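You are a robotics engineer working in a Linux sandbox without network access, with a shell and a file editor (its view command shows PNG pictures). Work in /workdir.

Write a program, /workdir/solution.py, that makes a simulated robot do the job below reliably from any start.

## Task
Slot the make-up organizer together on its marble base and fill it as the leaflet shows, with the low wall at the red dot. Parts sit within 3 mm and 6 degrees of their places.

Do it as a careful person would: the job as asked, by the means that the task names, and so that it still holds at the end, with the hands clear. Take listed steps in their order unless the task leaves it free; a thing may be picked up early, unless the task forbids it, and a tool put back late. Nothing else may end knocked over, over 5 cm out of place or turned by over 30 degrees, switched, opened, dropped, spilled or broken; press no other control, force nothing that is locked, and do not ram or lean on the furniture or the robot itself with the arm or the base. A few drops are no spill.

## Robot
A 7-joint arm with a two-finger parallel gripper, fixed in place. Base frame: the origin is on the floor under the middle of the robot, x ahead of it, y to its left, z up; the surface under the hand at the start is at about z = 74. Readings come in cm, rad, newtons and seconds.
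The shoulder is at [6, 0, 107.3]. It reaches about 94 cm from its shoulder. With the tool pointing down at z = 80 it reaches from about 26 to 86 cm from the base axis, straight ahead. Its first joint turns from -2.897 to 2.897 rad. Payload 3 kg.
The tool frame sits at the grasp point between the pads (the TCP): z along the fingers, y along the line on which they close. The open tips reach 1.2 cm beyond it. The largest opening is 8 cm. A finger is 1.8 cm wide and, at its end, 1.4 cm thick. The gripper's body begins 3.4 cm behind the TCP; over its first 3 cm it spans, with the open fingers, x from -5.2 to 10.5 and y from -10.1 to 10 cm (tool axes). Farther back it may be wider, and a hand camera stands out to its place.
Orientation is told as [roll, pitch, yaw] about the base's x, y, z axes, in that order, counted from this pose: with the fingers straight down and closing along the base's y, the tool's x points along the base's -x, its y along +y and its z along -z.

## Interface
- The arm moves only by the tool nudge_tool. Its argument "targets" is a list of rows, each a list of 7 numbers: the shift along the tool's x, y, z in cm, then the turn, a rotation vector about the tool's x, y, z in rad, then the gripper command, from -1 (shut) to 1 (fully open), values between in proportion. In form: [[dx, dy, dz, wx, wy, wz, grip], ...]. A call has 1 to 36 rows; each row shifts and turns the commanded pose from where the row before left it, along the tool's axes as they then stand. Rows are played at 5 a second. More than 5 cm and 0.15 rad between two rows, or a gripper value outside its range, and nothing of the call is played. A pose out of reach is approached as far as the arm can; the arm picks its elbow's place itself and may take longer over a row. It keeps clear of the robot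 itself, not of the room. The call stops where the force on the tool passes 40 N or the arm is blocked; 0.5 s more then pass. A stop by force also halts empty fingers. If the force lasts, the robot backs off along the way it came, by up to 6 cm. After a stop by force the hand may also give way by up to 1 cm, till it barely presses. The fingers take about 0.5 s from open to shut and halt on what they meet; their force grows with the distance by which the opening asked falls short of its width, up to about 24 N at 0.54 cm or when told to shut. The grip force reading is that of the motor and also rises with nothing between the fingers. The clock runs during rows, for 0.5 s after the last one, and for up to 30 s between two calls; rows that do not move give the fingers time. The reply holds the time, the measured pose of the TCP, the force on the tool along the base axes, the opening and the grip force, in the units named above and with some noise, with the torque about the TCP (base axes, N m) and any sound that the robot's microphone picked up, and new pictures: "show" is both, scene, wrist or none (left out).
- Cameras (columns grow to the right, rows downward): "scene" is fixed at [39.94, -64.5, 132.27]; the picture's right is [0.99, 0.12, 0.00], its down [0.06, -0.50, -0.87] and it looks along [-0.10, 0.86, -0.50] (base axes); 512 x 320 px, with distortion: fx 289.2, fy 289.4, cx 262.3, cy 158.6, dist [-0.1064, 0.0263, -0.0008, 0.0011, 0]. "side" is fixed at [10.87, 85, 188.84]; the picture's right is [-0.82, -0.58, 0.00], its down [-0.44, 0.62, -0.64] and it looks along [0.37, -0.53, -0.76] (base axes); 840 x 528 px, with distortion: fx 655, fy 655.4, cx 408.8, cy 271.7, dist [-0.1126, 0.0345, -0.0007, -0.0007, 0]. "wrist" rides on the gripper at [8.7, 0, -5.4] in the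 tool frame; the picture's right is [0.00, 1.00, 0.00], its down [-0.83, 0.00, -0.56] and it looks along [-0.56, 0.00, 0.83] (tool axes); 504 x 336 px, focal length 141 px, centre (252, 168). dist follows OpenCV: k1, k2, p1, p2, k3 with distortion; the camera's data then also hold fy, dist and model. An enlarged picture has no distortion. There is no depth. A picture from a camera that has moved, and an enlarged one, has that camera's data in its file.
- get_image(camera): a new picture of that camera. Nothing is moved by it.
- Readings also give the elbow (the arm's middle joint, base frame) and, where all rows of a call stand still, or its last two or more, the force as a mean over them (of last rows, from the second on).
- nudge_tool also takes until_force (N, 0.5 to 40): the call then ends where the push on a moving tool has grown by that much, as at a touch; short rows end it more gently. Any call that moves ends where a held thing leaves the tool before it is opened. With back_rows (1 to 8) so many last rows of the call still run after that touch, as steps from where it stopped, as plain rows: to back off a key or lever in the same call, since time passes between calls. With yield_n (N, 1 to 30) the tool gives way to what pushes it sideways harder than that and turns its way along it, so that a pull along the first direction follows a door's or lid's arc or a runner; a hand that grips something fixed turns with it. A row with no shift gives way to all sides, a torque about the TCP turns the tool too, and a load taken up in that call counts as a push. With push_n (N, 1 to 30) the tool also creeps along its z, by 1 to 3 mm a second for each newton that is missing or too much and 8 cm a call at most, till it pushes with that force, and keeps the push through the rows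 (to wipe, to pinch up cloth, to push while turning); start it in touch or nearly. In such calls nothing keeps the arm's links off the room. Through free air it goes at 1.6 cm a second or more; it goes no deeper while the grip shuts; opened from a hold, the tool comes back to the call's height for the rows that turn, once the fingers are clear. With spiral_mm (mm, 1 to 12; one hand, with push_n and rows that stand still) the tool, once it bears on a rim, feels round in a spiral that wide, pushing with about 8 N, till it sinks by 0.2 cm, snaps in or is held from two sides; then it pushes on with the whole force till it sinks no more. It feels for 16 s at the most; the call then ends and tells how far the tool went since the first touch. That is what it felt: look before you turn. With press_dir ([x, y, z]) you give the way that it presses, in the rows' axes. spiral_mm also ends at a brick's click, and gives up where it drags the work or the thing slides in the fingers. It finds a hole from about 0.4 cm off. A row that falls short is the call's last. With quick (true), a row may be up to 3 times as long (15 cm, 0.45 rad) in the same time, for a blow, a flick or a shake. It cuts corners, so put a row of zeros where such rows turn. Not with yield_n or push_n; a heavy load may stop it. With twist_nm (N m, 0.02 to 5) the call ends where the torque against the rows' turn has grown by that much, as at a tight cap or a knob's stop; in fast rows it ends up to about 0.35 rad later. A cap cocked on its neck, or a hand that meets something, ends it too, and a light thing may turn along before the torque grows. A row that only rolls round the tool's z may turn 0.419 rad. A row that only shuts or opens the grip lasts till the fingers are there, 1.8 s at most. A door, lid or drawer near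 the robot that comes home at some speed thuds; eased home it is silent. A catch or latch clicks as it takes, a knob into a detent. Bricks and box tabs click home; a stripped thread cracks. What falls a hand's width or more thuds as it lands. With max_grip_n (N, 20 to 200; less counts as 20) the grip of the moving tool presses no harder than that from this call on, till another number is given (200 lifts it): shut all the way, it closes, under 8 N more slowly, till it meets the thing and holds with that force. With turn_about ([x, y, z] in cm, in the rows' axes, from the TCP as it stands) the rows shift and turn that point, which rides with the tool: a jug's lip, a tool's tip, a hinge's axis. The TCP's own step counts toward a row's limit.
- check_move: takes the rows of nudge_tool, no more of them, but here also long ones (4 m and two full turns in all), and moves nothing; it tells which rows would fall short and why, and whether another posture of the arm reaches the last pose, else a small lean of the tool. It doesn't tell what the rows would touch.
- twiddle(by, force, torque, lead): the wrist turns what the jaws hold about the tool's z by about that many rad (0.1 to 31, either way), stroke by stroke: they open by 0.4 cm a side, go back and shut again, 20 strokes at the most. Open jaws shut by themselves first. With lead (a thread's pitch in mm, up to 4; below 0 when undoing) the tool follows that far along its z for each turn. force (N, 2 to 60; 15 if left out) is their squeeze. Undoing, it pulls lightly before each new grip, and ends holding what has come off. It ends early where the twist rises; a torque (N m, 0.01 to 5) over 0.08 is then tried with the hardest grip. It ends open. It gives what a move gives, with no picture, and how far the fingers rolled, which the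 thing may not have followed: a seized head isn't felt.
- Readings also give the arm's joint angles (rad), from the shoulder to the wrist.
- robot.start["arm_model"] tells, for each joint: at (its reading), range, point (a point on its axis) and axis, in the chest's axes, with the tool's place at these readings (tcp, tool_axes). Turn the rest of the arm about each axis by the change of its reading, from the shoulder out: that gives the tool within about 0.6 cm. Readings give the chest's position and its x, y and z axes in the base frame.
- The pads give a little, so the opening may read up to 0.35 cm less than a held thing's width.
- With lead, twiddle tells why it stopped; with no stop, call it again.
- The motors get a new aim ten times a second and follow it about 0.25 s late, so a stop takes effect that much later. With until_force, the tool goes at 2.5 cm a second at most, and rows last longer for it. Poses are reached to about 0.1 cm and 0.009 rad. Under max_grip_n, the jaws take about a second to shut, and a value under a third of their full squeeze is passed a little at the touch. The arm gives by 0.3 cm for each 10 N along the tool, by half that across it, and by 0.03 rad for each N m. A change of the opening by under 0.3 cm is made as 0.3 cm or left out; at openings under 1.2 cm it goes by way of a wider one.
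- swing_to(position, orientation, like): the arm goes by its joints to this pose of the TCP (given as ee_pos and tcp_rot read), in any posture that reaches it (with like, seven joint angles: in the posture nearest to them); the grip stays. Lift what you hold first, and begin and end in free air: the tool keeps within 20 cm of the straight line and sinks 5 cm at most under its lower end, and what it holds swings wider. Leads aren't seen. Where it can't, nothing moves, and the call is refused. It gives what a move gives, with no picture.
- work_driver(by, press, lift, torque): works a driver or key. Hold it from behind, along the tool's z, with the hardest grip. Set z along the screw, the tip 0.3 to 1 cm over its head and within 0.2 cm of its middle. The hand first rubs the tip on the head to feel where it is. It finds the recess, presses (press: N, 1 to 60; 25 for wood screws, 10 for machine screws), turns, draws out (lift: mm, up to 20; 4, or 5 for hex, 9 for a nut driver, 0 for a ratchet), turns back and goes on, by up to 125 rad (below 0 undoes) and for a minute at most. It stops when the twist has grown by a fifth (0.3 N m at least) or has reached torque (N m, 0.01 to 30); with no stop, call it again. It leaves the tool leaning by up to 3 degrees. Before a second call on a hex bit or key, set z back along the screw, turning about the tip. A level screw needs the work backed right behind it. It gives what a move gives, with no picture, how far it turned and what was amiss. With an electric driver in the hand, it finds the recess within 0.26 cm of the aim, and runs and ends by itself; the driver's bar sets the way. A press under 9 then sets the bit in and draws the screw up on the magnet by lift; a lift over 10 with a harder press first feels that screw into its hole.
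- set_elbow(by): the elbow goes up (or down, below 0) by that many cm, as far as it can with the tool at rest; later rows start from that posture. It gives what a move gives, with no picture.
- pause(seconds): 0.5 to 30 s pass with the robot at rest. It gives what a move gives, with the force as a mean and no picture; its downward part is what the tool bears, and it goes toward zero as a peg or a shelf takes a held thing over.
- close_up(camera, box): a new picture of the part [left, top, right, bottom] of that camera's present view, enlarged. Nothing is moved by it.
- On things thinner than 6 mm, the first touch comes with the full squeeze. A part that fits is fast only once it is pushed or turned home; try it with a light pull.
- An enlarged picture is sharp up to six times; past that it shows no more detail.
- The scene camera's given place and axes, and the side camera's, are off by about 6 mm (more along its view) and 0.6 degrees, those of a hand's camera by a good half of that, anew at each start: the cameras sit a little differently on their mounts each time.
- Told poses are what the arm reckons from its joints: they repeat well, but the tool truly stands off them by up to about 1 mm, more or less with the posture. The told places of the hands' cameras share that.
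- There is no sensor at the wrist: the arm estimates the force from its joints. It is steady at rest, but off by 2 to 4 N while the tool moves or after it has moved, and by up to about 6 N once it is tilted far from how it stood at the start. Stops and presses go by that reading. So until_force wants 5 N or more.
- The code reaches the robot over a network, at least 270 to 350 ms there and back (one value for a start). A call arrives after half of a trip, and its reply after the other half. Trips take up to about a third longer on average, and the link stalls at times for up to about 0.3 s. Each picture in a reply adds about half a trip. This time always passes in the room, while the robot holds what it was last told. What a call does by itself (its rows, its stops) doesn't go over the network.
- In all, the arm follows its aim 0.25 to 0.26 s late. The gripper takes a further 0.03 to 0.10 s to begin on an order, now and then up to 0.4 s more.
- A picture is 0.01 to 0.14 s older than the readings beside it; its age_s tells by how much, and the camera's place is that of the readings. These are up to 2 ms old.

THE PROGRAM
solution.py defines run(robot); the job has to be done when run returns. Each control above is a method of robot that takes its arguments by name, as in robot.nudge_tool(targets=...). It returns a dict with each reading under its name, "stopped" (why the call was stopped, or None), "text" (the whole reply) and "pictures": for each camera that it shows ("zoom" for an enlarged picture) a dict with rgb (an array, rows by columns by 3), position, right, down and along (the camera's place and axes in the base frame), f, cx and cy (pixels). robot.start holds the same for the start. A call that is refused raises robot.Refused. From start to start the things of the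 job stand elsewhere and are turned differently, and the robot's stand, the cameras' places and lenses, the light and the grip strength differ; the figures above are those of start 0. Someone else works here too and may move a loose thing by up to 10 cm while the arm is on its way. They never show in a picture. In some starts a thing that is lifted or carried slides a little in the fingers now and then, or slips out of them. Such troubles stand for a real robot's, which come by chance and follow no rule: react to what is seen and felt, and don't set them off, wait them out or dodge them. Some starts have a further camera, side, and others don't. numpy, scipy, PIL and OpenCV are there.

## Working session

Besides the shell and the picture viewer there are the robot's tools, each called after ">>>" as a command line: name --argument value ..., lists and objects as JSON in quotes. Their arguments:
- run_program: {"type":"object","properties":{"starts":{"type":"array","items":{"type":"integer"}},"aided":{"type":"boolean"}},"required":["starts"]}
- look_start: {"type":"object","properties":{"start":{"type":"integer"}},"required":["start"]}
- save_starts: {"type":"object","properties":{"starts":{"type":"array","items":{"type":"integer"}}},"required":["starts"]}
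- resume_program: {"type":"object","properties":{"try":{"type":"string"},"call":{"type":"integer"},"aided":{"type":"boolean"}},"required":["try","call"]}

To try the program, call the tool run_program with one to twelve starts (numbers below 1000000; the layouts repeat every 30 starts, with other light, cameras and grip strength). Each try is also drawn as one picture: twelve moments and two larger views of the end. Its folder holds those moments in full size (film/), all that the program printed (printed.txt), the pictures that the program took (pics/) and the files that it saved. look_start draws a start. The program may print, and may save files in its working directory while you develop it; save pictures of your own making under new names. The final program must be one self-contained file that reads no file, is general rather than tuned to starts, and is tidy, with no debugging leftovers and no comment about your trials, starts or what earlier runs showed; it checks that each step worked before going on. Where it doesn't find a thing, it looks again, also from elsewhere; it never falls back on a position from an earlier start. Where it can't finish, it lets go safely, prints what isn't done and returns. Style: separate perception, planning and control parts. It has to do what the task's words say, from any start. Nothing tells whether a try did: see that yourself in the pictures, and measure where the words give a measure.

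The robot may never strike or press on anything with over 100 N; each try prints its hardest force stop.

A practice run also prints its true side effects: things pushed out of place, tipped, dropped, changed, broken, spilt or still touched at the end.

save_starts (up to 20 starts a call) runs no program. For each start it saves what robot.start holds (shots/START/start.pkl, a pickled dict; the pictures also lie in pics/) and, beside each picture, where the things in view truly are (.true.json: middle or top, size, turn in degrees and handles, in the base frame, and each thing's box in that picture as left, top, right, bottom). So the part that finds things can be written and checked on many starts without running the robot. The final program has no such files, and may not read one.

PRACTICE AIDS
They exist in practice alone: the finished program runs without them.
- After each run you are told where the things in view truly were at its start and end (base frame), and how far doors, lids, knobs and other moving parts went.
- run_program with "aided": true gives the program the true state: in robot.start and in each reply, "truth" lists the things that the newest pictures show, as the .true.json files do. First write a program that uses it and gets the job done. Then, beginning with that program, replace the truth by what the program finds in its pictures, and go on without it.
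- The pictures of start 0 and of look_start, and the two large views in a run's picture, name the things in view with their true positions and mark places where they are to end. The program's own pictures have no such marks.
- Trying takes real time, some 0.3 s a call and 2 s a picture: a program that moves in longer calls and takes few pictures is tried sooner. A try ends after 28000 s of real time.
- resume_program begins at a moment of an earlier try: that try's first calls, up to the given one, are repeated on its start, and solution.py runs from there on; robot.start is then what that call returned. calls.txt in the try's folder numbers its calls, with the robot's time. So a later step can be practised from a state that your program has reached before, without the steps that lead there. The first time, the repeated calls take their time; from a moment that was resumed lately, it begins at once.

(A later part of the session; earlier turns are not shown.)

>>> run_program --starts '[1,2,4,5,10,14,17,19,22,23,26,29]' --aided true

```text
start 1: the program ran to its end; ended at 117 s after 74 calls; force stops 0; side effects: none; picture: runs/009_start1/film.png
truly, at the start (base frame, cm): low white wall middle [68.9, 27.0, 77.0], turned -90.0 degrees; medium white wall middle [73.1, 27.0, 77.7], turned -90.0 degrees; tall white wall middle [77.3, 27.0, 78.4], turned -90.0 degrees; sloped pink wall middle [64.7, 27.0, 78.2], turned -90.0 degrees; sloped pink wall middle [60.5, 27.0, 78.2], turned -90.0 degrees; sloped pink wall middle [56.3, 27.0, 78.2], turned -90.0 degrees; sloped pink wall middle [52.1, 27.0, 78.2], turned -90.0 degrees; dark brush holder middle [45.2, 12.4, 77.7], turned -139.0 degrees; dark brush holder middle [89.3, -26.9, 77.7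], turned -123.0 degrees; square foundation bottle middle [34.9, -11.5, 79.6], turned -52.0 degrees; pale lipstick holder middle [46.8, -37.4, 77.1], turned -115.0 degrees; pale lipstick holder middle [67.2, -26.6, 77.5], turned 108.0 degrees; pale lipstick holder middle [69.3, -43.4, 76.7], turned -5.0 degrees; square red lipstick middle [75.6, -13.4, 78.5], turned -10.0 degrees; square orange lipstick middle [59.5, -47.3, 77.7], turned -59.0 degrees; square purple lipstick middle [76.0, -5.3, 78.5], turned -103.0 degrees
truly, at the end (base frame, cm): low white wall middle [68.9, 27.0, 77.0], turned -90.0 degrees; medium white wall middle [73.1, 27.0, 77.7], turned -90.0 degrees; tall white wall middle [77.3, 27.0, 78.4], turned -90.0 degrees; sloped pink wall middle [64.7, 27.0, 78.2], turned -90.0 degrees; sloped pink wall middle [60.5, 27.0, 78.2], turned -90.0 degrees; sloped pink wall middle [56.3, 27.0, 78.2], turned -90.0 degrees; sloped pink wall middle [52.1, 27.0, 78.2], turned -90.0 degrees; dark brush holder middle [45.2, 12.4, 77.7], turned -139.0 degrees; dark brush holder middle [89.3, -26.9, 77.7], turned -123.0 degrees; square foundation bottle middle [34.9, -11.5, 79.6], turned -52.0 degrees; pale lipstick holder middle [46.8, -37.4, 77.1], turned -115.0 degrees; pale lipstick holder middle [67.2, -26.6, 77.5], turned 108.0 degrees; pale lipstick holder middle [69.3, -43.4, 76.7], turned -5.0 degrees; square red lipstick middle [75.6, -13.4, 78.5], turned -10.0 degrees; square orange lipstick middle [59.5, -47.3, 77.7], turned -59.0 degrees; square purple lipstick middle [76.0, -5.3, 78.5], turned -103.0 degrees

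start 2: the program ran to its end; ended at 112 s after 74 calls; force stops 0; side effects: none; picture: runs/009_start2/film.png
truly, at the start (base frame, cm): low white wall middle [73.9, 42.0, 77.0], turned -90.0 degrees; medium white wall middle [78.1, 42.0, 77.7], turned -90.0 degrees; tall white wall middle [82.3, 42.0, 78.4], turned -90.0 degrees; sloped pink wall middle [69.7, 42.0, 78.2], turned -90.0 degrees; sloped pink wall middle [65.5, 42.0, 78.2], turned -90.0 degrees; sloped pink wall middle [61.3, 42.0, 78.2], turned -90.0 degrees; sloped pink wall middle [57.1, 42.0, 78.2], turned -90.0 degrees; dark brush holder middle [84.3, -29.3, 77.7], turned 0.0 degrees; dark brush holder middle [81.6, -0.2, 78.5], turned -152.0 degrees; square foundation bottle middle [80.9, 15.2, 80.4], turned -92.0 degrees; pale lipstick holder middle [43.7, 28.3, 76.7], turned -84.0 degrees; pale lipstick holder middle [56.6, -28.2, 76.7], turned -124.0 degrees; pale lipstick holder middle [72.4, -18.7, 77.5], turned 73.0 degrees; square red lipstick middle [56.1, -20.9, 78.5], turned 131.0 degrees; square orange lipstick middle [74.5, -26.1, 77.7], turned 175.0 degrees; square purple lipstick middle [48.9, -7.4, 75.0], turned 107.0 degrees
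truly, at the end (base frame, cm): low white wall middle [73.9, 42.0, 77.0], turned -90.0 degrees; medium white wall middle [78.1, 42.0, 77.7], turned -90.0 degrees; tall white wall middle [82.3, 42.0, 78.4], turned -90.0 degrees; sloped pink wall middle [69.7, 42.0, 78.2], turned -90.0 degrees; sloped pink wall middle [65.5, 42.0, 78.2], turned -90.0 degrees; sloped pink wall middle [61.3, 42.0, 78.2], turned -90.0 degrees; sloped pink wall middle [57.1, 42.0, 78.2], turned -90.0 degrees; dark brush holder middle [84.3, -29.3, 77.7], turned 0.0 degrees; dark brush holder middle [81.6, -0.2, 78.5], turned -152.0 degrees; square foundation bottle middle [80.9, 15.2, 80.4], turned -92.0 degrees; pale lipstick holder middle [43.7, 28.3, 76.7], turned -84.0 degrees; pale lipstick holder middle [56.6, -28.2, 76.7], turned -124.0 degrees; pale lipstick holder middle [72.4, -18.7, 77.5], turned 73.0 degrees; square red lipstick middle [56.1, -20.9, 78.5], turned 131.0 degrees; square orange lipstick middle [74.5, -26.1, 77.7], turned 175.0 degrees; square purple lipstick middle [48.9, -7.4, 75.0], turned 107.0 degrees

start 4: the program ran to its end; ended at 111 s after 74 calls; force stops 0; side effects: none; picture: runs/009_start4/film.png
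truly, at the start (base frame, cm): low white wall middle [68.9, 32.0, 77.0], turned -90.0 degrees; medium white wall middle [73.1, 32.0, 77.7], turned -90.0 degrees; tall white wall middle [77.3, 32.0, 78.4], turned -90.0 degrees; sloped pink wall middle [64.7, 32.0, 78.2], turned -90.0 degrees; sloped pink wall middle [60.5, 32.0, 78.2], turned -90.0 degrees; sloped pink wall middle [56.3, 32.0, 78.2], turned -90.0 degrees; sloped pink wall middle [52.1, 32.0, 78.2], turned -90.0 degrees; dark brush holder middle [89.8, -25.7, 77.7], turned -59.0 degrees; dark brush holder middle [59.5, -26.9, 78.5], turned 10.0 degrees; square foundation bottle middle [46.8, -31.6, 80.1], turned -42.0 degrees; pale lipstick holder middle [44.4, 12.2, 76.7], turned 125.0 degrees; pale lipstick holder middle [67.9, -9.6, 77.5], turned 94.0 degrees; pale lipstick holder middle [72.3, -32.9, 77.5], turned -81.0 degrees; square red lipstick middle [72.5, -26.3, 78.5], turned -128.0 degrees; square orange lipstick middle [45.1, -23.7, 75.0], turned -76.0 degrees; square purple lipstick middle [40.0, -8.0, 77.7], turned -173.0 degrees
truly, at the end (base frame, cm): low white wall middle [68.9, 32.0, 77.0], turned -90.0 degrees; medium white wall middle [73.1, 32.0, 77.7], turned -90.0 degrees; tall white wall middle [77.3, 32.0, 78.4], turned -90.0 degrees; sloped pink wall middle [64.7, 32.0, 78.2], turned -90.0 degrees; sloped pink wall middle [60.5, 32.0, 78.2], turned -90.0 degrees; sloped pink wall middle [56.3, 32.0, 78.2], turned -90.0 degrees; sloped pink wall middle [52.1, 32.0, 78.2], turned -90.0 degrees; dark brush holder middle [89.8, -25.7, 77.7], turned -59.0 degrees; dark brush holder middle [59.5, -26.9, 78.5], turned 10.0 degrees; square foundation bottle middle [46.8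, -31.6, 80.1], turned -42.0 degrees; pale lipstick holder middle [44.4, 12.2, 76.7], turned 125.0 degrees; pale lipstick holder middle [67.9, -9.6, 77.5], turned 94.0 degrees; pale lipstick holder middle [72.3, -32.9, 77.5], turned -81.0 degrees; square red lipstick middle [72.5, -26.3, 78.5], turned -128.0 degrees; square orange lipstick middle [45.1, -23.7, 75.0], turned -76.0 degrees; square purple lipstick middle [40.0, -8.0, 77.7], turned -173.0 degrees

start 5: the program ran to its end; ended at 109 s after 74 calls; force stops 0; side effects: none; picture: runs/009_start5/film.png
truly, at the start (base frame, cm): low white wall middle [68.9, 47.0, 77.0], turned -90.0 degrees; medium white wall middle [73.1, 47.0, 77.7], turned -90.0 degrees; tall white wall middle [77.3, 47.0, 78.4], turned -90.0 degrees; sloped pink wall middle [64.7, 47.0, 78.2], turned -90.0 degrees; sloped pink wall middle [60.5, 47.0, 78.2], turned -90.0 degrees; sloped pink wall middle [56.3, 47.0, 78.2], turned -90.0 degrees; sloped pink wall middle [52.1, 47.0, 78.2], turned -90.0 degrees; dark brush holder middle [39.7, 1.9, 77.7], turned -126.0 degrees; dark brush holder middle [75.8, -21.2, 78.1], turned 128.0 degrees; square foundation bottle middle [50.7, -27.6, 76.4], turned 11.0 degrees; pale lipstick holder middle [63.0, -5.9, 77.5], turned -102.0 degrees; pale lipstick holder middle [59.0, -24.5, 76.7], turned 47.0 degrees; pale lipstick holder middle [88.0, -7.0, 76.7], turned 31.0 degrees; square red lipstick middle [72.3, -10.1, 78.5], turned 139.0 degrees; square orange lipstick middle [75.5, 7.6, 78.5], turned -50.0 degrees; square purple lipstick middle [49.8, 22.7, 78.5], turned -113.0 degrees
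truly, at the end (base frame, cm): low white wall middle [68.9, 47.0, 77.0], turned -90.0 degrees; medium white wall middle [73.1, 47.0, 77.7], turned -90.0 degrees; tall white wall middle [77.3, 47.0, 78.4], turned -90.0 degrees; sloped pink wall middle [64.7, 47.0, 78.2], turned -90.0 degrees; sloped pink wall middle [60.5, 47.0, 78.2], turned -90.0 degrees; sloped pink wall middle [56.3, 47.0, 78.2], turned -90.0 degrees; sloped pink wall middle [52.1, 47.0, 78.2], turned -90.0 degrees; dark brush holder middle [39.7, 1.9, 77.7], turned -126.0 degrees; dark brush holder middle [75.8, -21.2, 78.1], turned 128.0 degrees; square foundation bottle middle [50.7, -27.6, 76.4], turned 11.0 degrees; pale lipstick holder middle [63.0, -5.9, 77.5], turned -102.0 degrees; pale lipstick holder middle [59.0, -24.5, 76.7], turned 47.0 degrees; pale lipstick holder middle [88.0, -7.0, 76.7], turned 31.0 degrees; square red lipstick middle [72.3, -10.1, 78.5], turned 139.0 degrees; square orange lipstick middle [75.5, 7.6, 78.5], turned -50.0 degrees; square purple lipstick middle [49.8, 22.7, 78.5], turned -113.0 degrees

start 10: the program ran to its end; ended at 107 s after 74 calls; force stops 0; side effects: none; picture: runs/009_start10/film.png
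truly, at the start (base frame, cm): low white wall middle [73.9, 32.0, 77.0], turned -90.0 degrees; medium white wall middle [78.1, 32.0, 77.7], turned -90.0 degrees; tall white wall middle [82.3, 32.0, 78.4], turned -90.0 degrees; sloped pink wall middle [69.7, 32.0, 78.2], turned -90.0 degrees; sloped pink wall middle [65.5, 32.0, 78.2], turned -90.0 degrees; sloped pink wall middle [61.3, 32.0, 78.2], turned -90.0 degrees; sloped pink wall middle [57.1, 32.0, 78.2], turned -90.0 degrees; dark brush holder middle [46.7, -13.8, 77.7], turned 110.0 degrees; dark brush holder middle [81.5, -34.5, 78.3], turned 8.0 degrees; square foundation bottle middle [41.5, -1.8, 79.6], turned 115.0 degrees; pale lipstick holder middle [90.6, -27.2, 76.7], turned 5.0 degrees; pale lipstick holder middle [67.6, -28.7, 77.5], turned -127.0 degrees; pale lipstick holder middle [80.4, -10.3, 77.5], turned -81.0 degrees; square red lipstick middle [54.9, -2.9, 78.5], turned -4.0 degrees; square orange lipstick middle [57.6, -32.8, 78.5], turned -139.0 degrees; square purple lipstick middle [72.5, -17.9, 78.5], turned 117.0 degrees
truly, at the end (base frame, cm): low white wall middle [73.9, 32.0, 77.0], turned -90.0 degrees; medium white wall middle [78.1, 32.0, 77.7], turned -90.0 degrees; tall white wall middle [82.3, 32.0, 78.4], turned -90.0 degrees; sloped pink wall middle [69.7, 32.0, 78.2], turned -90.0 degrees; sloped pink wall middle [65.5, 32.0, 78.2], turned -90.0 degrees; sloped pink wall middle [61.3, 32.0, 78.2], turned -90.0 degrees; sloped pink wall middle [57.1, 32.0, 78.2], turned -90.0 degrees; dark brush holder middle [46.7, -13.8, 77.7], turned 110.0 degrees; dark brush holder middle [81.5, -34.5, 78.3], turned 8.0 degrees; square foundation bottle middle [41.5,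 -1.8, 79.6], turned 115.0 degrees; pale lipstick holder middle [90.6, -27.2, 76.7], turned 5.0 degrees; pale lipstick holder middle [67.6, -28.7, 77.5], turned -127.0 degrees; pale lipstick holder middle [80.4, -10.3, 77.5], turned -81.0 degrees; square red lipstick middle [54.9, -2.9, 78.5], turned -4.0 degrees; square orange lipstick middle [57.6, -32.8, 78.5], turned -139.0 degrees; square purple lipstick middle [72.5, -17.9, 78.5], turned 117.0 degrees

start 14: the program ran to its end; ended at 103 s after 74 calls; force stops 0; side effects: none; picture: runs/009_start14/film.png
truly, at the start (base frame, cm): low white wall middle [73.9, 32.0, 77.0], turned -90.0 degrees; medium white wall middle [78.1, 32.0, 77.7], turned -90.0 degrees; tall white wall middle [82.3, 32.0, 78.4], turned -90.0 degrees; sloped pink wall middle [69.7, 32.0, 78.2], turned -90.0 degrees; sloped pink wall middle [65.5, 32.0, 78.2], turned -90.0 degrees; sloped pink wall middle [61.3, 32.0, 78.2], turned -90.0 degrees; sloped pink wall middle [57.1, 32.0, 78.2], turned -90.0 degrees; dark brush holder middle [52.4, -27.1, 78.2], turned -89.0 degrees; dark brush holder middle [54.6, 7.5, 78.5], turned 7.0 degrees; square foundation bottle middle [45.2, -20.5, 76.4], turned 94.0 degrees; pale lipstick holder middle [70.0, -42.0, 76.7], turned -119.0 degrees; pale lipstick holder middle [91.8, -24.0, 76.7], turned 87.0 degrees; pale lipstick holder middle [62.8, -20.9, 77.5], turned 16.0 degrees; square red lipstick middle [62.8, -37.8, 77.7], turned -6.0 degrees; square orange lipstick middle [82.5, -3.7, 78.5], turned 127.0 degrees; square purple lipstick middle [47.8, -4.1, 77.7], turned 27.0 degrees
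truly, at the end (base frame, cm): low white wall middle [73.9, 32.0, 77.0], turned -90.0 degrees; medium white wall middle [78.1, 32.0, 77.7], turned -90.0 degrees; tall white wall middle [82.3, 32.0, 78.4], turned -90.0 degrees; sloped pink wall middle [69.7, 32.0, 78.2], turned -90.0 degrees; sloped pink wall middle [65.5, 32.0, 78.2], turned -90.0 degrees; sloped pink wall middle [61.3, 32.0, 78.2], turned -90.0 degrees; sloped pink wall middle [57.1, 32.0, 78.2], turned -90.0 degrees; dark brush holder middle [52.4, -27.1, 78.2], turned -89.0 degrees; dark brush holder middle [54.6, 7.5, 78.5], turned 7.0 degrees; square foundation bottle middle [45.2, -20.5, 76.4], turned 94.0 degrees; pale lipstick holder middle [70.0, -42.0, 76.7], turned -119.0 degrees; pale lipstick holder middle [91.8, -24.0, 76.7], turned 87.0 degrees; pale lipstick holder middle [62.8, -20.9, 77.5], turned 16.0 degrees; square red lipstick middle [62.8, -37.8, 77.7], turned -6.0 degrees; square orange lipstick middle [82.5, -3.7, 78.5], turned 127.0 degrees; square purple lipstick middle [47.8, -4.1, 77.7], turned 27.0 degrees

start 17: the program ran to its end; ended at 105 s after 74 calls; force stops 0; side effects: none; picture: runs/009_start17/film.png
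truly, at the start (base frame, cm): low white wall middle [68.9, 47.0, 77.0], turned -90.0 degrees; medium white wall middle [73.1, 47.0, 77.7], turned -90.0 degrees; tall white wall middle [77.3, 47.0, 78.4], turned -90.0 degrees; sloped pink wall middle [64.7, 47.0, 78.2], turned -90.0 degrees; sloped pink wall middle [60.5, 47.0, 78.2], turned -90.0 degrees; sloped pink wall middle [56.3, 47.0, 78.2], turned -90.0 degrees; sloped pink wall middle [52.1, 47.0, 78.2], turned -90.0 degrees; dark brush holder middle [68.7, 3.5, 78.5], turned -90.0 degrees; dark brush holder middle [89.6, -8.3, 77.7], turned 146.0 degrees; square foundation bottle middle [53.8, -23.4, 79.6], turned 22.0 degrees; pale lipstick holder middle [41.7, 13.7, 76.7], turned -137.0 degrees; pale lipstick holder middle [50.9, 13.5, 77.5], turned 163.0 degrees; pale lipstick holder middle [75.9, 2.8, 77.5], turned 28.0 degrees; square red lipstick middle [43.8, 4.4, 77.7], turned 25.0 degrees; square orange lipstick middle [67.8, -11.6, 78.5], turned 94.0 degrees; square purple lipstick middle [65.4, -7.5, 78.5], turned 122.0 degrees
truly, at the end (base frame, cm): low white wall middle [68.9, 47.0, 77.0], turned -90.0 degrees; medium white wall middle [73.1, 47.0, 77.7], turned -90.0 degrees; tall white wall middle [77.3, 47.0, 78.4], turned -90.0 degrees; sloped pink wall middle [64.7, 47.0, 78.2], turned -90.0 degrees; sloped pink wall middle [60.5, 47.0, 78.2], turned -90.0 degrees; sloped pink wall middle [56.3, 47.0, 78.2], turned -90.0 degrees; sloped pink wall middle [52.1, 47.0, 78.2], turned -90.0 degrees; dark brush holder middle [68.7, 3.5, 78.5], turned -90.0 degrees; dark brush holder middle [89.6, -8.3, 77.7], turned 146.0 degrees; square foundation bottle middle [53.8, -23.4, 79.6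], turned 22.0 degrees; pale lipstick holder middle [41.7, 13.7, 76.7], turned -137.0 degrees; pale lipstick holder middle [50.9, 13.5, 77.5], turned 163.0 degrees; pale lipstick holder middle [75.9, 2.8, 77.5], turned 28.0 degrees; square red lipstick middle [43.8, 4.4, 77.7], turned 25.0 degrees; square orange lipstick middle [67.8, -11.6, 78.5], turned 94.0 degrees; square purple lipstick middle [65.4, -7.5, 78.5], turned 122.0 degrees

start 19: the program ran to its end; ended at 103 s after 74 calls; force stops 0; side effects: none; picture: runs/009_start19/film.png
truly, at the start (base frame, cm): low white wall middle [68.9, 37.0, 77.0], turned -90.0 degrees; medium white wall middle [73.1, 37.0, 77.7], turned -90.0 degrees; tall white wall middle [77.3, 37.0, 78.4], turned -90.0 degrees; sloped pink wall middle [64.7, 37.0, 78.2], turned -90.0 degrees; sloped pink wall middle [60.5, 37.0, 78.2], turned -90.0 degrees; sloped pink wall middle [56.3, 37.0, 78.2], turned -90.0 degrees; sloped pink wall middle [52.1, 37.0, 78.2], turned -90.0 degrees; dark brush holder middle [49.4, -22.4, 78.5], turned -135.0 degrees; dark brush holder middle [66.2, -31.2, 77.7], turned 53.0 degrees; square foundation bottle middle [56.5, -5.6, 80.4], turned -111.0 degrees; pale lipstick holder middle [60.3, -13.5, 77.5], turned 28.0 degrees; pale lipstick holder middle [50.4, 8.2, 77.5], turned 167.0 degrees; pale lipstick holder middle [82.3, -35.4, 76.7], turned 54.0 degrees; square red lipstick middle [79.8, -25.9, 78.5], turned 80.0 degrees; square orange lipstick middle [44.5, -8.6, 75.0], turned -88.0 degrees; square purple lipstick middle [43.2, -1.3, 75.0], turned -98.0 degrees
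truly, at the end (base frame, cm): low white wall middle [68.9, 37.0, 77.0], turned -90.0 degrees; medium white wall middle [73.1, 37.0, 77.7], turned -90.0 degrees; tall white wall middle [77.3, 37.0, 78.4], turned -90.0 degrees; sloped pink wall middle [64.7, 37.0, 78.2], turned -90.0 degrees; sloped pink wall middle [60.5, 37.0, 78.2], turned -90.0 degrees; sloped pink wall middle [56.3, 37.0, 78.2], turned -90.0 degrees; sloped pink wall middle [52.1, 37.0, 78.2], turned -90.0 degrees; dark brush holder middle [49.4, -22.4, 78.5], turned -135.0 degrees; dark brush holder middle [66.2, -31.2, 77.7], turned 53.0 degrees; square foundation bottle middle [56.5, -5.6, 80.4], turned -111.0 degrees; pale lipstick holder middle [60.3, -13.5, 77.5], turned 28.0 degrees; pale lipstick holder middle [50.4, 8.2, 77.5], turned 167.0 degrees; pale lipstick holder middle [82.3, -35.4, 76.7], turned 54.0 degrees; square red lipstick middle [79.8, -25.9, 78.5], turned 80.0 degrees; square orange lipstick middle [44.5, -8.6, 75.0], turned -88.0 degrees; square purple lipstick middle [43.2, -1.3, 75.0], turned -98.0 degrees

start 22: the program ran to its end; ended at 108 s after 74 calls; force stops 0; side effects: none; picture: runs/009_start22/film.png
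truly, at the start (base frame, cm): low white wall middle [68.9, 37.0, 77.0], turned -90.0 degrees; medium white wall middle [73.1, 37.0, 77.7], turned -90.0 degrees; tall white wall middle [77.3, 37.0, 78.4], turned -90.0 degrees; sloped pink wall middle [64.7, 37.0, 78.2], turned -90.0 degrees; sloped pink wall middle [60.5, 37.0, 78.2], turned -90.0 degrees; sloped pink wall middle [56.3, 37.0, 78.2], turned -90.0 degrees; sloped pink wall middle [52.1, 37.0, 78.2], turned -90.0 degrees; dark brush holder middle [57.7, -34.5, 77.7], turned 67.0 degrees; dark brush holder middle [89.0, -28.1, 77.7], turned 124.0 degrees; square foundation bottle middle [58.2, -16.5, 80.4], turned -166.0 degrees; pale lipstick holder middle [46.3, -9.9, 76.7], turned 180.0 degrees; pale lipstick holder middle [60.6, -6.7, 77.5], turned -32.0 degrees; pale lipstick holder middle [67.3, -32.3, 76.7], turned 162.0 degrees; square red lipstick middle [75.0, -9.0, 78.5], turned 11.0 degrees; square orange lipstick middle [53.7, -22.2, 78.5], turned 86.0 degrees; square purple lipstick middle [49.5, -21.7, 78.5], turned 109.0 degrees
truly, at the end (base frame, cm): low white wall middle [68.9, 37.0, 77.0], turned -90.0 degrees; medium white wall middle [73.1, 37.0, 77.7], turned -90.0 degrees; tall white wall middle [77.3, 37.0, 78.4], turned -90.0 degrees; sloped pink wall middle [64.7, 37.0, 78.2], turned -90.0 degrees; sloped pink wall middle [60.5, 37.0, 78.2], turned -90.0 degrees; sloped pink wall middle [56.3, 37.0, 78.2], turned -90.0 degrees; sloped pink wall middle [52.1, 37.0, 78.2], turned -90.0 degrees; dark brush holder middle [57.7, -34.5, 77.7], turned 67.0 degrees; dark brush holder middle [89.0, -28.1, 77.7], turned 124.0 degrees; square foundation bottle middle [58.2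, -16.5, 80.4], turned -166.0 degrees; pale lipstick holder middle [46.3, -9.9, 76.7], turned 180.0 degrees; pale lipstick holder middle [60.6, -6.7, 77.5], turned -32.0 degrees; pale lipstick holder middle [67.3, -32.3, 76.7], turned 162.0 degrees; square red lipstick middle [75.0, -9.0, 78.5], turned 11.0 degrees; square orange lipstick middle [53.7, -22.2, 78.5], turned 86.0 degrees; square purple lipstick middle [49.5, -21.7, 78.5], turned 109.0 degrees

start 23: the program ran to its end; ended at 104 s after 74 calls; force stops 0; side effects: none; picture: runs/009_start23/film.png
truly, at the start (base frame, cm): low white wall middle [68.9, 47.0, 77.0], turned -90.0 degrees; medium white wall middle [73.1, 47.0, 77.7], turned -90.0 degrees; tall white wall middle [77.3, 47.0, 78.4], turned -90.0 degrees; sloped pink wall middle [64.7, 47.0, 78.2], turned -90.0 degrees; sloped pink wall middle [60.5, 47.0, 78.2], turned -90.0 degrees; sloped pink wall middle [56.3, 47.0, 78.2], turned -90.0 degrees; sloped pink wall middle [52.1, 47.0, 78.2], turned -90.0 degrees; dark brush holder middle [76.4, 12.8, 78.5], turned -142.0 degrees; dark brush holder middle [47.1, -16.5, 78.2], turned -151.0 degrees; square foundation bottle middle [70.2, -4.3, 80.4], turned -76.0 degrees; pale lipstick holder middle [47.8, 26.9, 77.2], turned 88.0 degrees; pale lipstick holder middle [59.9, 3.1, 77.5], turned -108.0 degrees; pale lipstick holder middle [92.7, -6.7, 76.7], turned 105.0 degrees; square red lipstick middle [45.5, 14.7, 77.7], turned -51.0 degrees; square orange lipstick middle [45.2, 4.2, 77.7], turned 84.0 degrees; square purple lipstick middle [59.1, -22.8, 77.7], turned 117.0 degrees
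truly, at the end (base frame, cm): low white wall middle [68.9, 47.0, 77.0], turned -90.0 degrees; medium white wall middle [73.1, 47.0, 77.7], turned -90.0 degrees; tall white wall middle [77.3, 47.0, 78.4], turned -90.0 degrees; sloped pink wall middle [64.7, 47.0, 78.2], turned -90.0 degrees; sloped pink wall middle [60.5, 47.0, 78.2], turned -90.0 degrees; sloped pink wall middle [56.3, 47.0, 78.2], turned -90.0 degrees; sloped pink wall middle [52.1, 47.0, 78.2], turned -90.0 degrees; dark brush holder middle [76.4, 12.8, 78.5], turned -142.0 degrees; dark brush holder middle [47.1, -16.5, 78.2], turned -151.0 degrees; square foundation bottle middle [70.2, -4.3, 80.4], turned -76.0 degrees; pale lipstick holder middle [47.8, 26.9, 77.2], turned 88.0 degrees; pale lipstick holder middle [59.9, 3.1, 77.5], turned -108.0 degrees; pale lipstick holder middle [92.7, -6.7, 76.7], turned 105.0 degrees; square red lipstick middle [45.5, 14.7, 77.7], turned -51.0 degrees; square orange lipstick middle [45.2, 4.2, 77.7], turned 84.0 degrees; square purple lipstick middle [59.1, -22.8, 77.7], turned 117.0 degrees

start 26: the program ran to its end; ended at 106 s after 74 calls; force stops 0; side effects: none; picture: runs/009_start26/film.png
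truly, at the start (base frame, cm): low white wall middle [68.9, 32.0, 77.0], turned -90.0 degrees; medium white wall middle [73.1, 32.0, 77.7], turned -90.0 degrees; tall white wall middle [77.3, 32.0, 78.4], turned -90.0 degrees; sloped pink wall middle [64.7, 32.0, 78.2], turned -90.0 degrees; sloped pink wall middle [60.5, 32.0, 78.2], turned -90.0 degrees; sloped pink wall middle [56.3, 32.0, 78.2], turned -90.0 degrees; sloped pink wall middle [52.1, 32.0, 78.2], turned -90.0 degrees; dark brush holder middle [43.2, 1.0, 77.7], turned -149.0 degrees; dark brush holder middle [50.2, -34.9, 78.2], turned -28.0 degrees; square foundation bottle middle [73.7, -34.9, 80.1], turned -127.0 degrees; pale lipstick holder middle [53.6, -11.9, 77.5], turned 63.0 degrees; pale lipstick holder middle [84.4, -18.4, 76.7], turned -51.0 degrees; pale lipstick holder middle [70.1, -11.7, 77.5], turned 61.0 degrees; square red lipstick middle [39.6, -13.4, 77.7], turned 129.0 degrees; square orange lipstick middle [30.7, -11.2, 77.7], turned -110.0 degrees; square purple lipstick middle [62.8, -21.3, 78.5], turned -32.0 degrees
truly, at the end (base frame, cm): low white wall middle [68.9, 32.0, 77.0], turned -90.0 degrees; medium white wall middle [73.1, 32.0, 77.7], turned -90.0 degrees; tall white wall middle [77.3, 32.0, 78.4], turned -90.0 degrees; sloped pink wall middle [64.7, 32.0, 78.2], turned -90.0 degrees; sloped pink wall middle [60.5, 32.0, 78.2], turned -90.0 degrees; sloped pink wall middle [56.3, 32.0, 78.2], turned -90.0 degrees; sloped pink wall middle [52.1, 32.0, 78.2], turned -90.0 degrees; dark brush holder middle [43.2, 1.0, 77.7], turned -149.0 degrees; dark brush holder middle [50.2, -34.9, 78.2], turned -28.0 degrees; square foundation bottle middle [73.7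, -34.9, 80.1], turned -127.0 degrees; pale lipstick holder middle [53.6, -11.9, 77.5], turned 63.0 degrees; pale lipstick holder middle [84.4, -18.4, 76.7], turned -51.0 degrees; pale lipstick holder middle [70.1, -11.7, 77.5], turned 61.0 degrees; square red lipstick middle [39.6, -13.4, 77.7], turned 129.0 degrees; square orange lipstick middle [30.7, -11.2, 77.7], turned -110.0 degrees; square purple lipstick middle [62.8, -21.3, 78.5], turned -32.0 degrees

start 29: the program ran to its end; ended at 105 s after 75 calls; force stops 0; side effects: none; picture: runs/009_start29/film.png
truly, at the start (base frame, cm): low white wall middle [68.9, 47.0, 77.0], turned -90.0 degrees; medium white wall middle [73.1, 47.0, 77.7], turned -90.0 degrees; tall white wall middle [77.3, 47.0, 78.4], turned -90.0 degrees; sloped pink wall middle [64.7, 47.0, 78.2], turned -90.0 degrees; sloped pink wall middle [60.5, 47.0, 78.2], turned -90.0 degrees; sloped pink wall middle [56.3, 47.0, 78.2], turned -90.0 degrees; sloped pink wall middle [52.1, 47.0, 78.2], turned -90.0 degrees; dark brush holder middle [50.7, 10.5, 78.5], turned -124.0 degrees; dark brush holder middle [75.4, 5.4, 78.5], turned -9.0 degrees; square foundation bottle middle [37.0, 1.4, 79.6], turned -99.0 degrees; pale lipstick holder middle [55.8, -10.4, 77.5], turned -53.0 degrees; pale lipstick holder middle [42.0, -18.1, 76.7], turned -139.0 degrees; pale lipstick holder middle [67.5, -14.2, 77.5], turned 67.0 degrees; square red lipstick middle [43.8, 1.5, 77.7], turned -103.0 degrees; square orange lipstick middle [41.6, 33.7, 77.7], turned 60.0 degrees; square purple lipstick middle [60.4, -24.3, 77.7], turned -140.0 degrees
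truly, at the end (base frame, cm): low white wall middle [68.9, 47.0, 77.0], turned -90.0 degrees; medium white wall middle [73.1, 47.0, 77.7], turned -90.0 degrees; tall white wall middle [77.3, 47.0, 78.4], turned -90.0 degrees; sloped pink wall middle [64.7, 47.0, 78.2], turned -90.0 degrees; sloped pink wall middle [60.5, 47.0, 78.2], turned -90.0 degrees; sloped pink wall middle [56.3, 47.0, 78.2], turned -90.0 degrees; sloped pink wall middle [52.1, 47.0, 78.2], turned -90.0 degrees; dark brush holder middle [50.7, 10.5, 78.5], turned -124.0 degrees; dark brush holder middle [75.4, 5.4, 78.5], turned -9.0 degrees; square foundation bottle middle [37.0, 1.4, 79.6], turned -99.0 degrees; pale lipstick holder middle [55.8, -10.4, 77.5], turned -53.0 degrees; pale lipstick holder middle [42.0, -18.1, 76.7], turned -139.0 degrees; pale lipstick holder middle [67.5, -14.2, 77.5], turned 67.0 degrees; square red lipstick middle [43.8, 1.5, 77.7], turned -103.0 degrees; square orange lipstick middle [41.6, 33.7, 77.7], turned 60.0 degrees; square purple lipstick middle [60.4, -24.3, 77.7], turned -140.0 degrees
refused it found no way there; nothing moved
```

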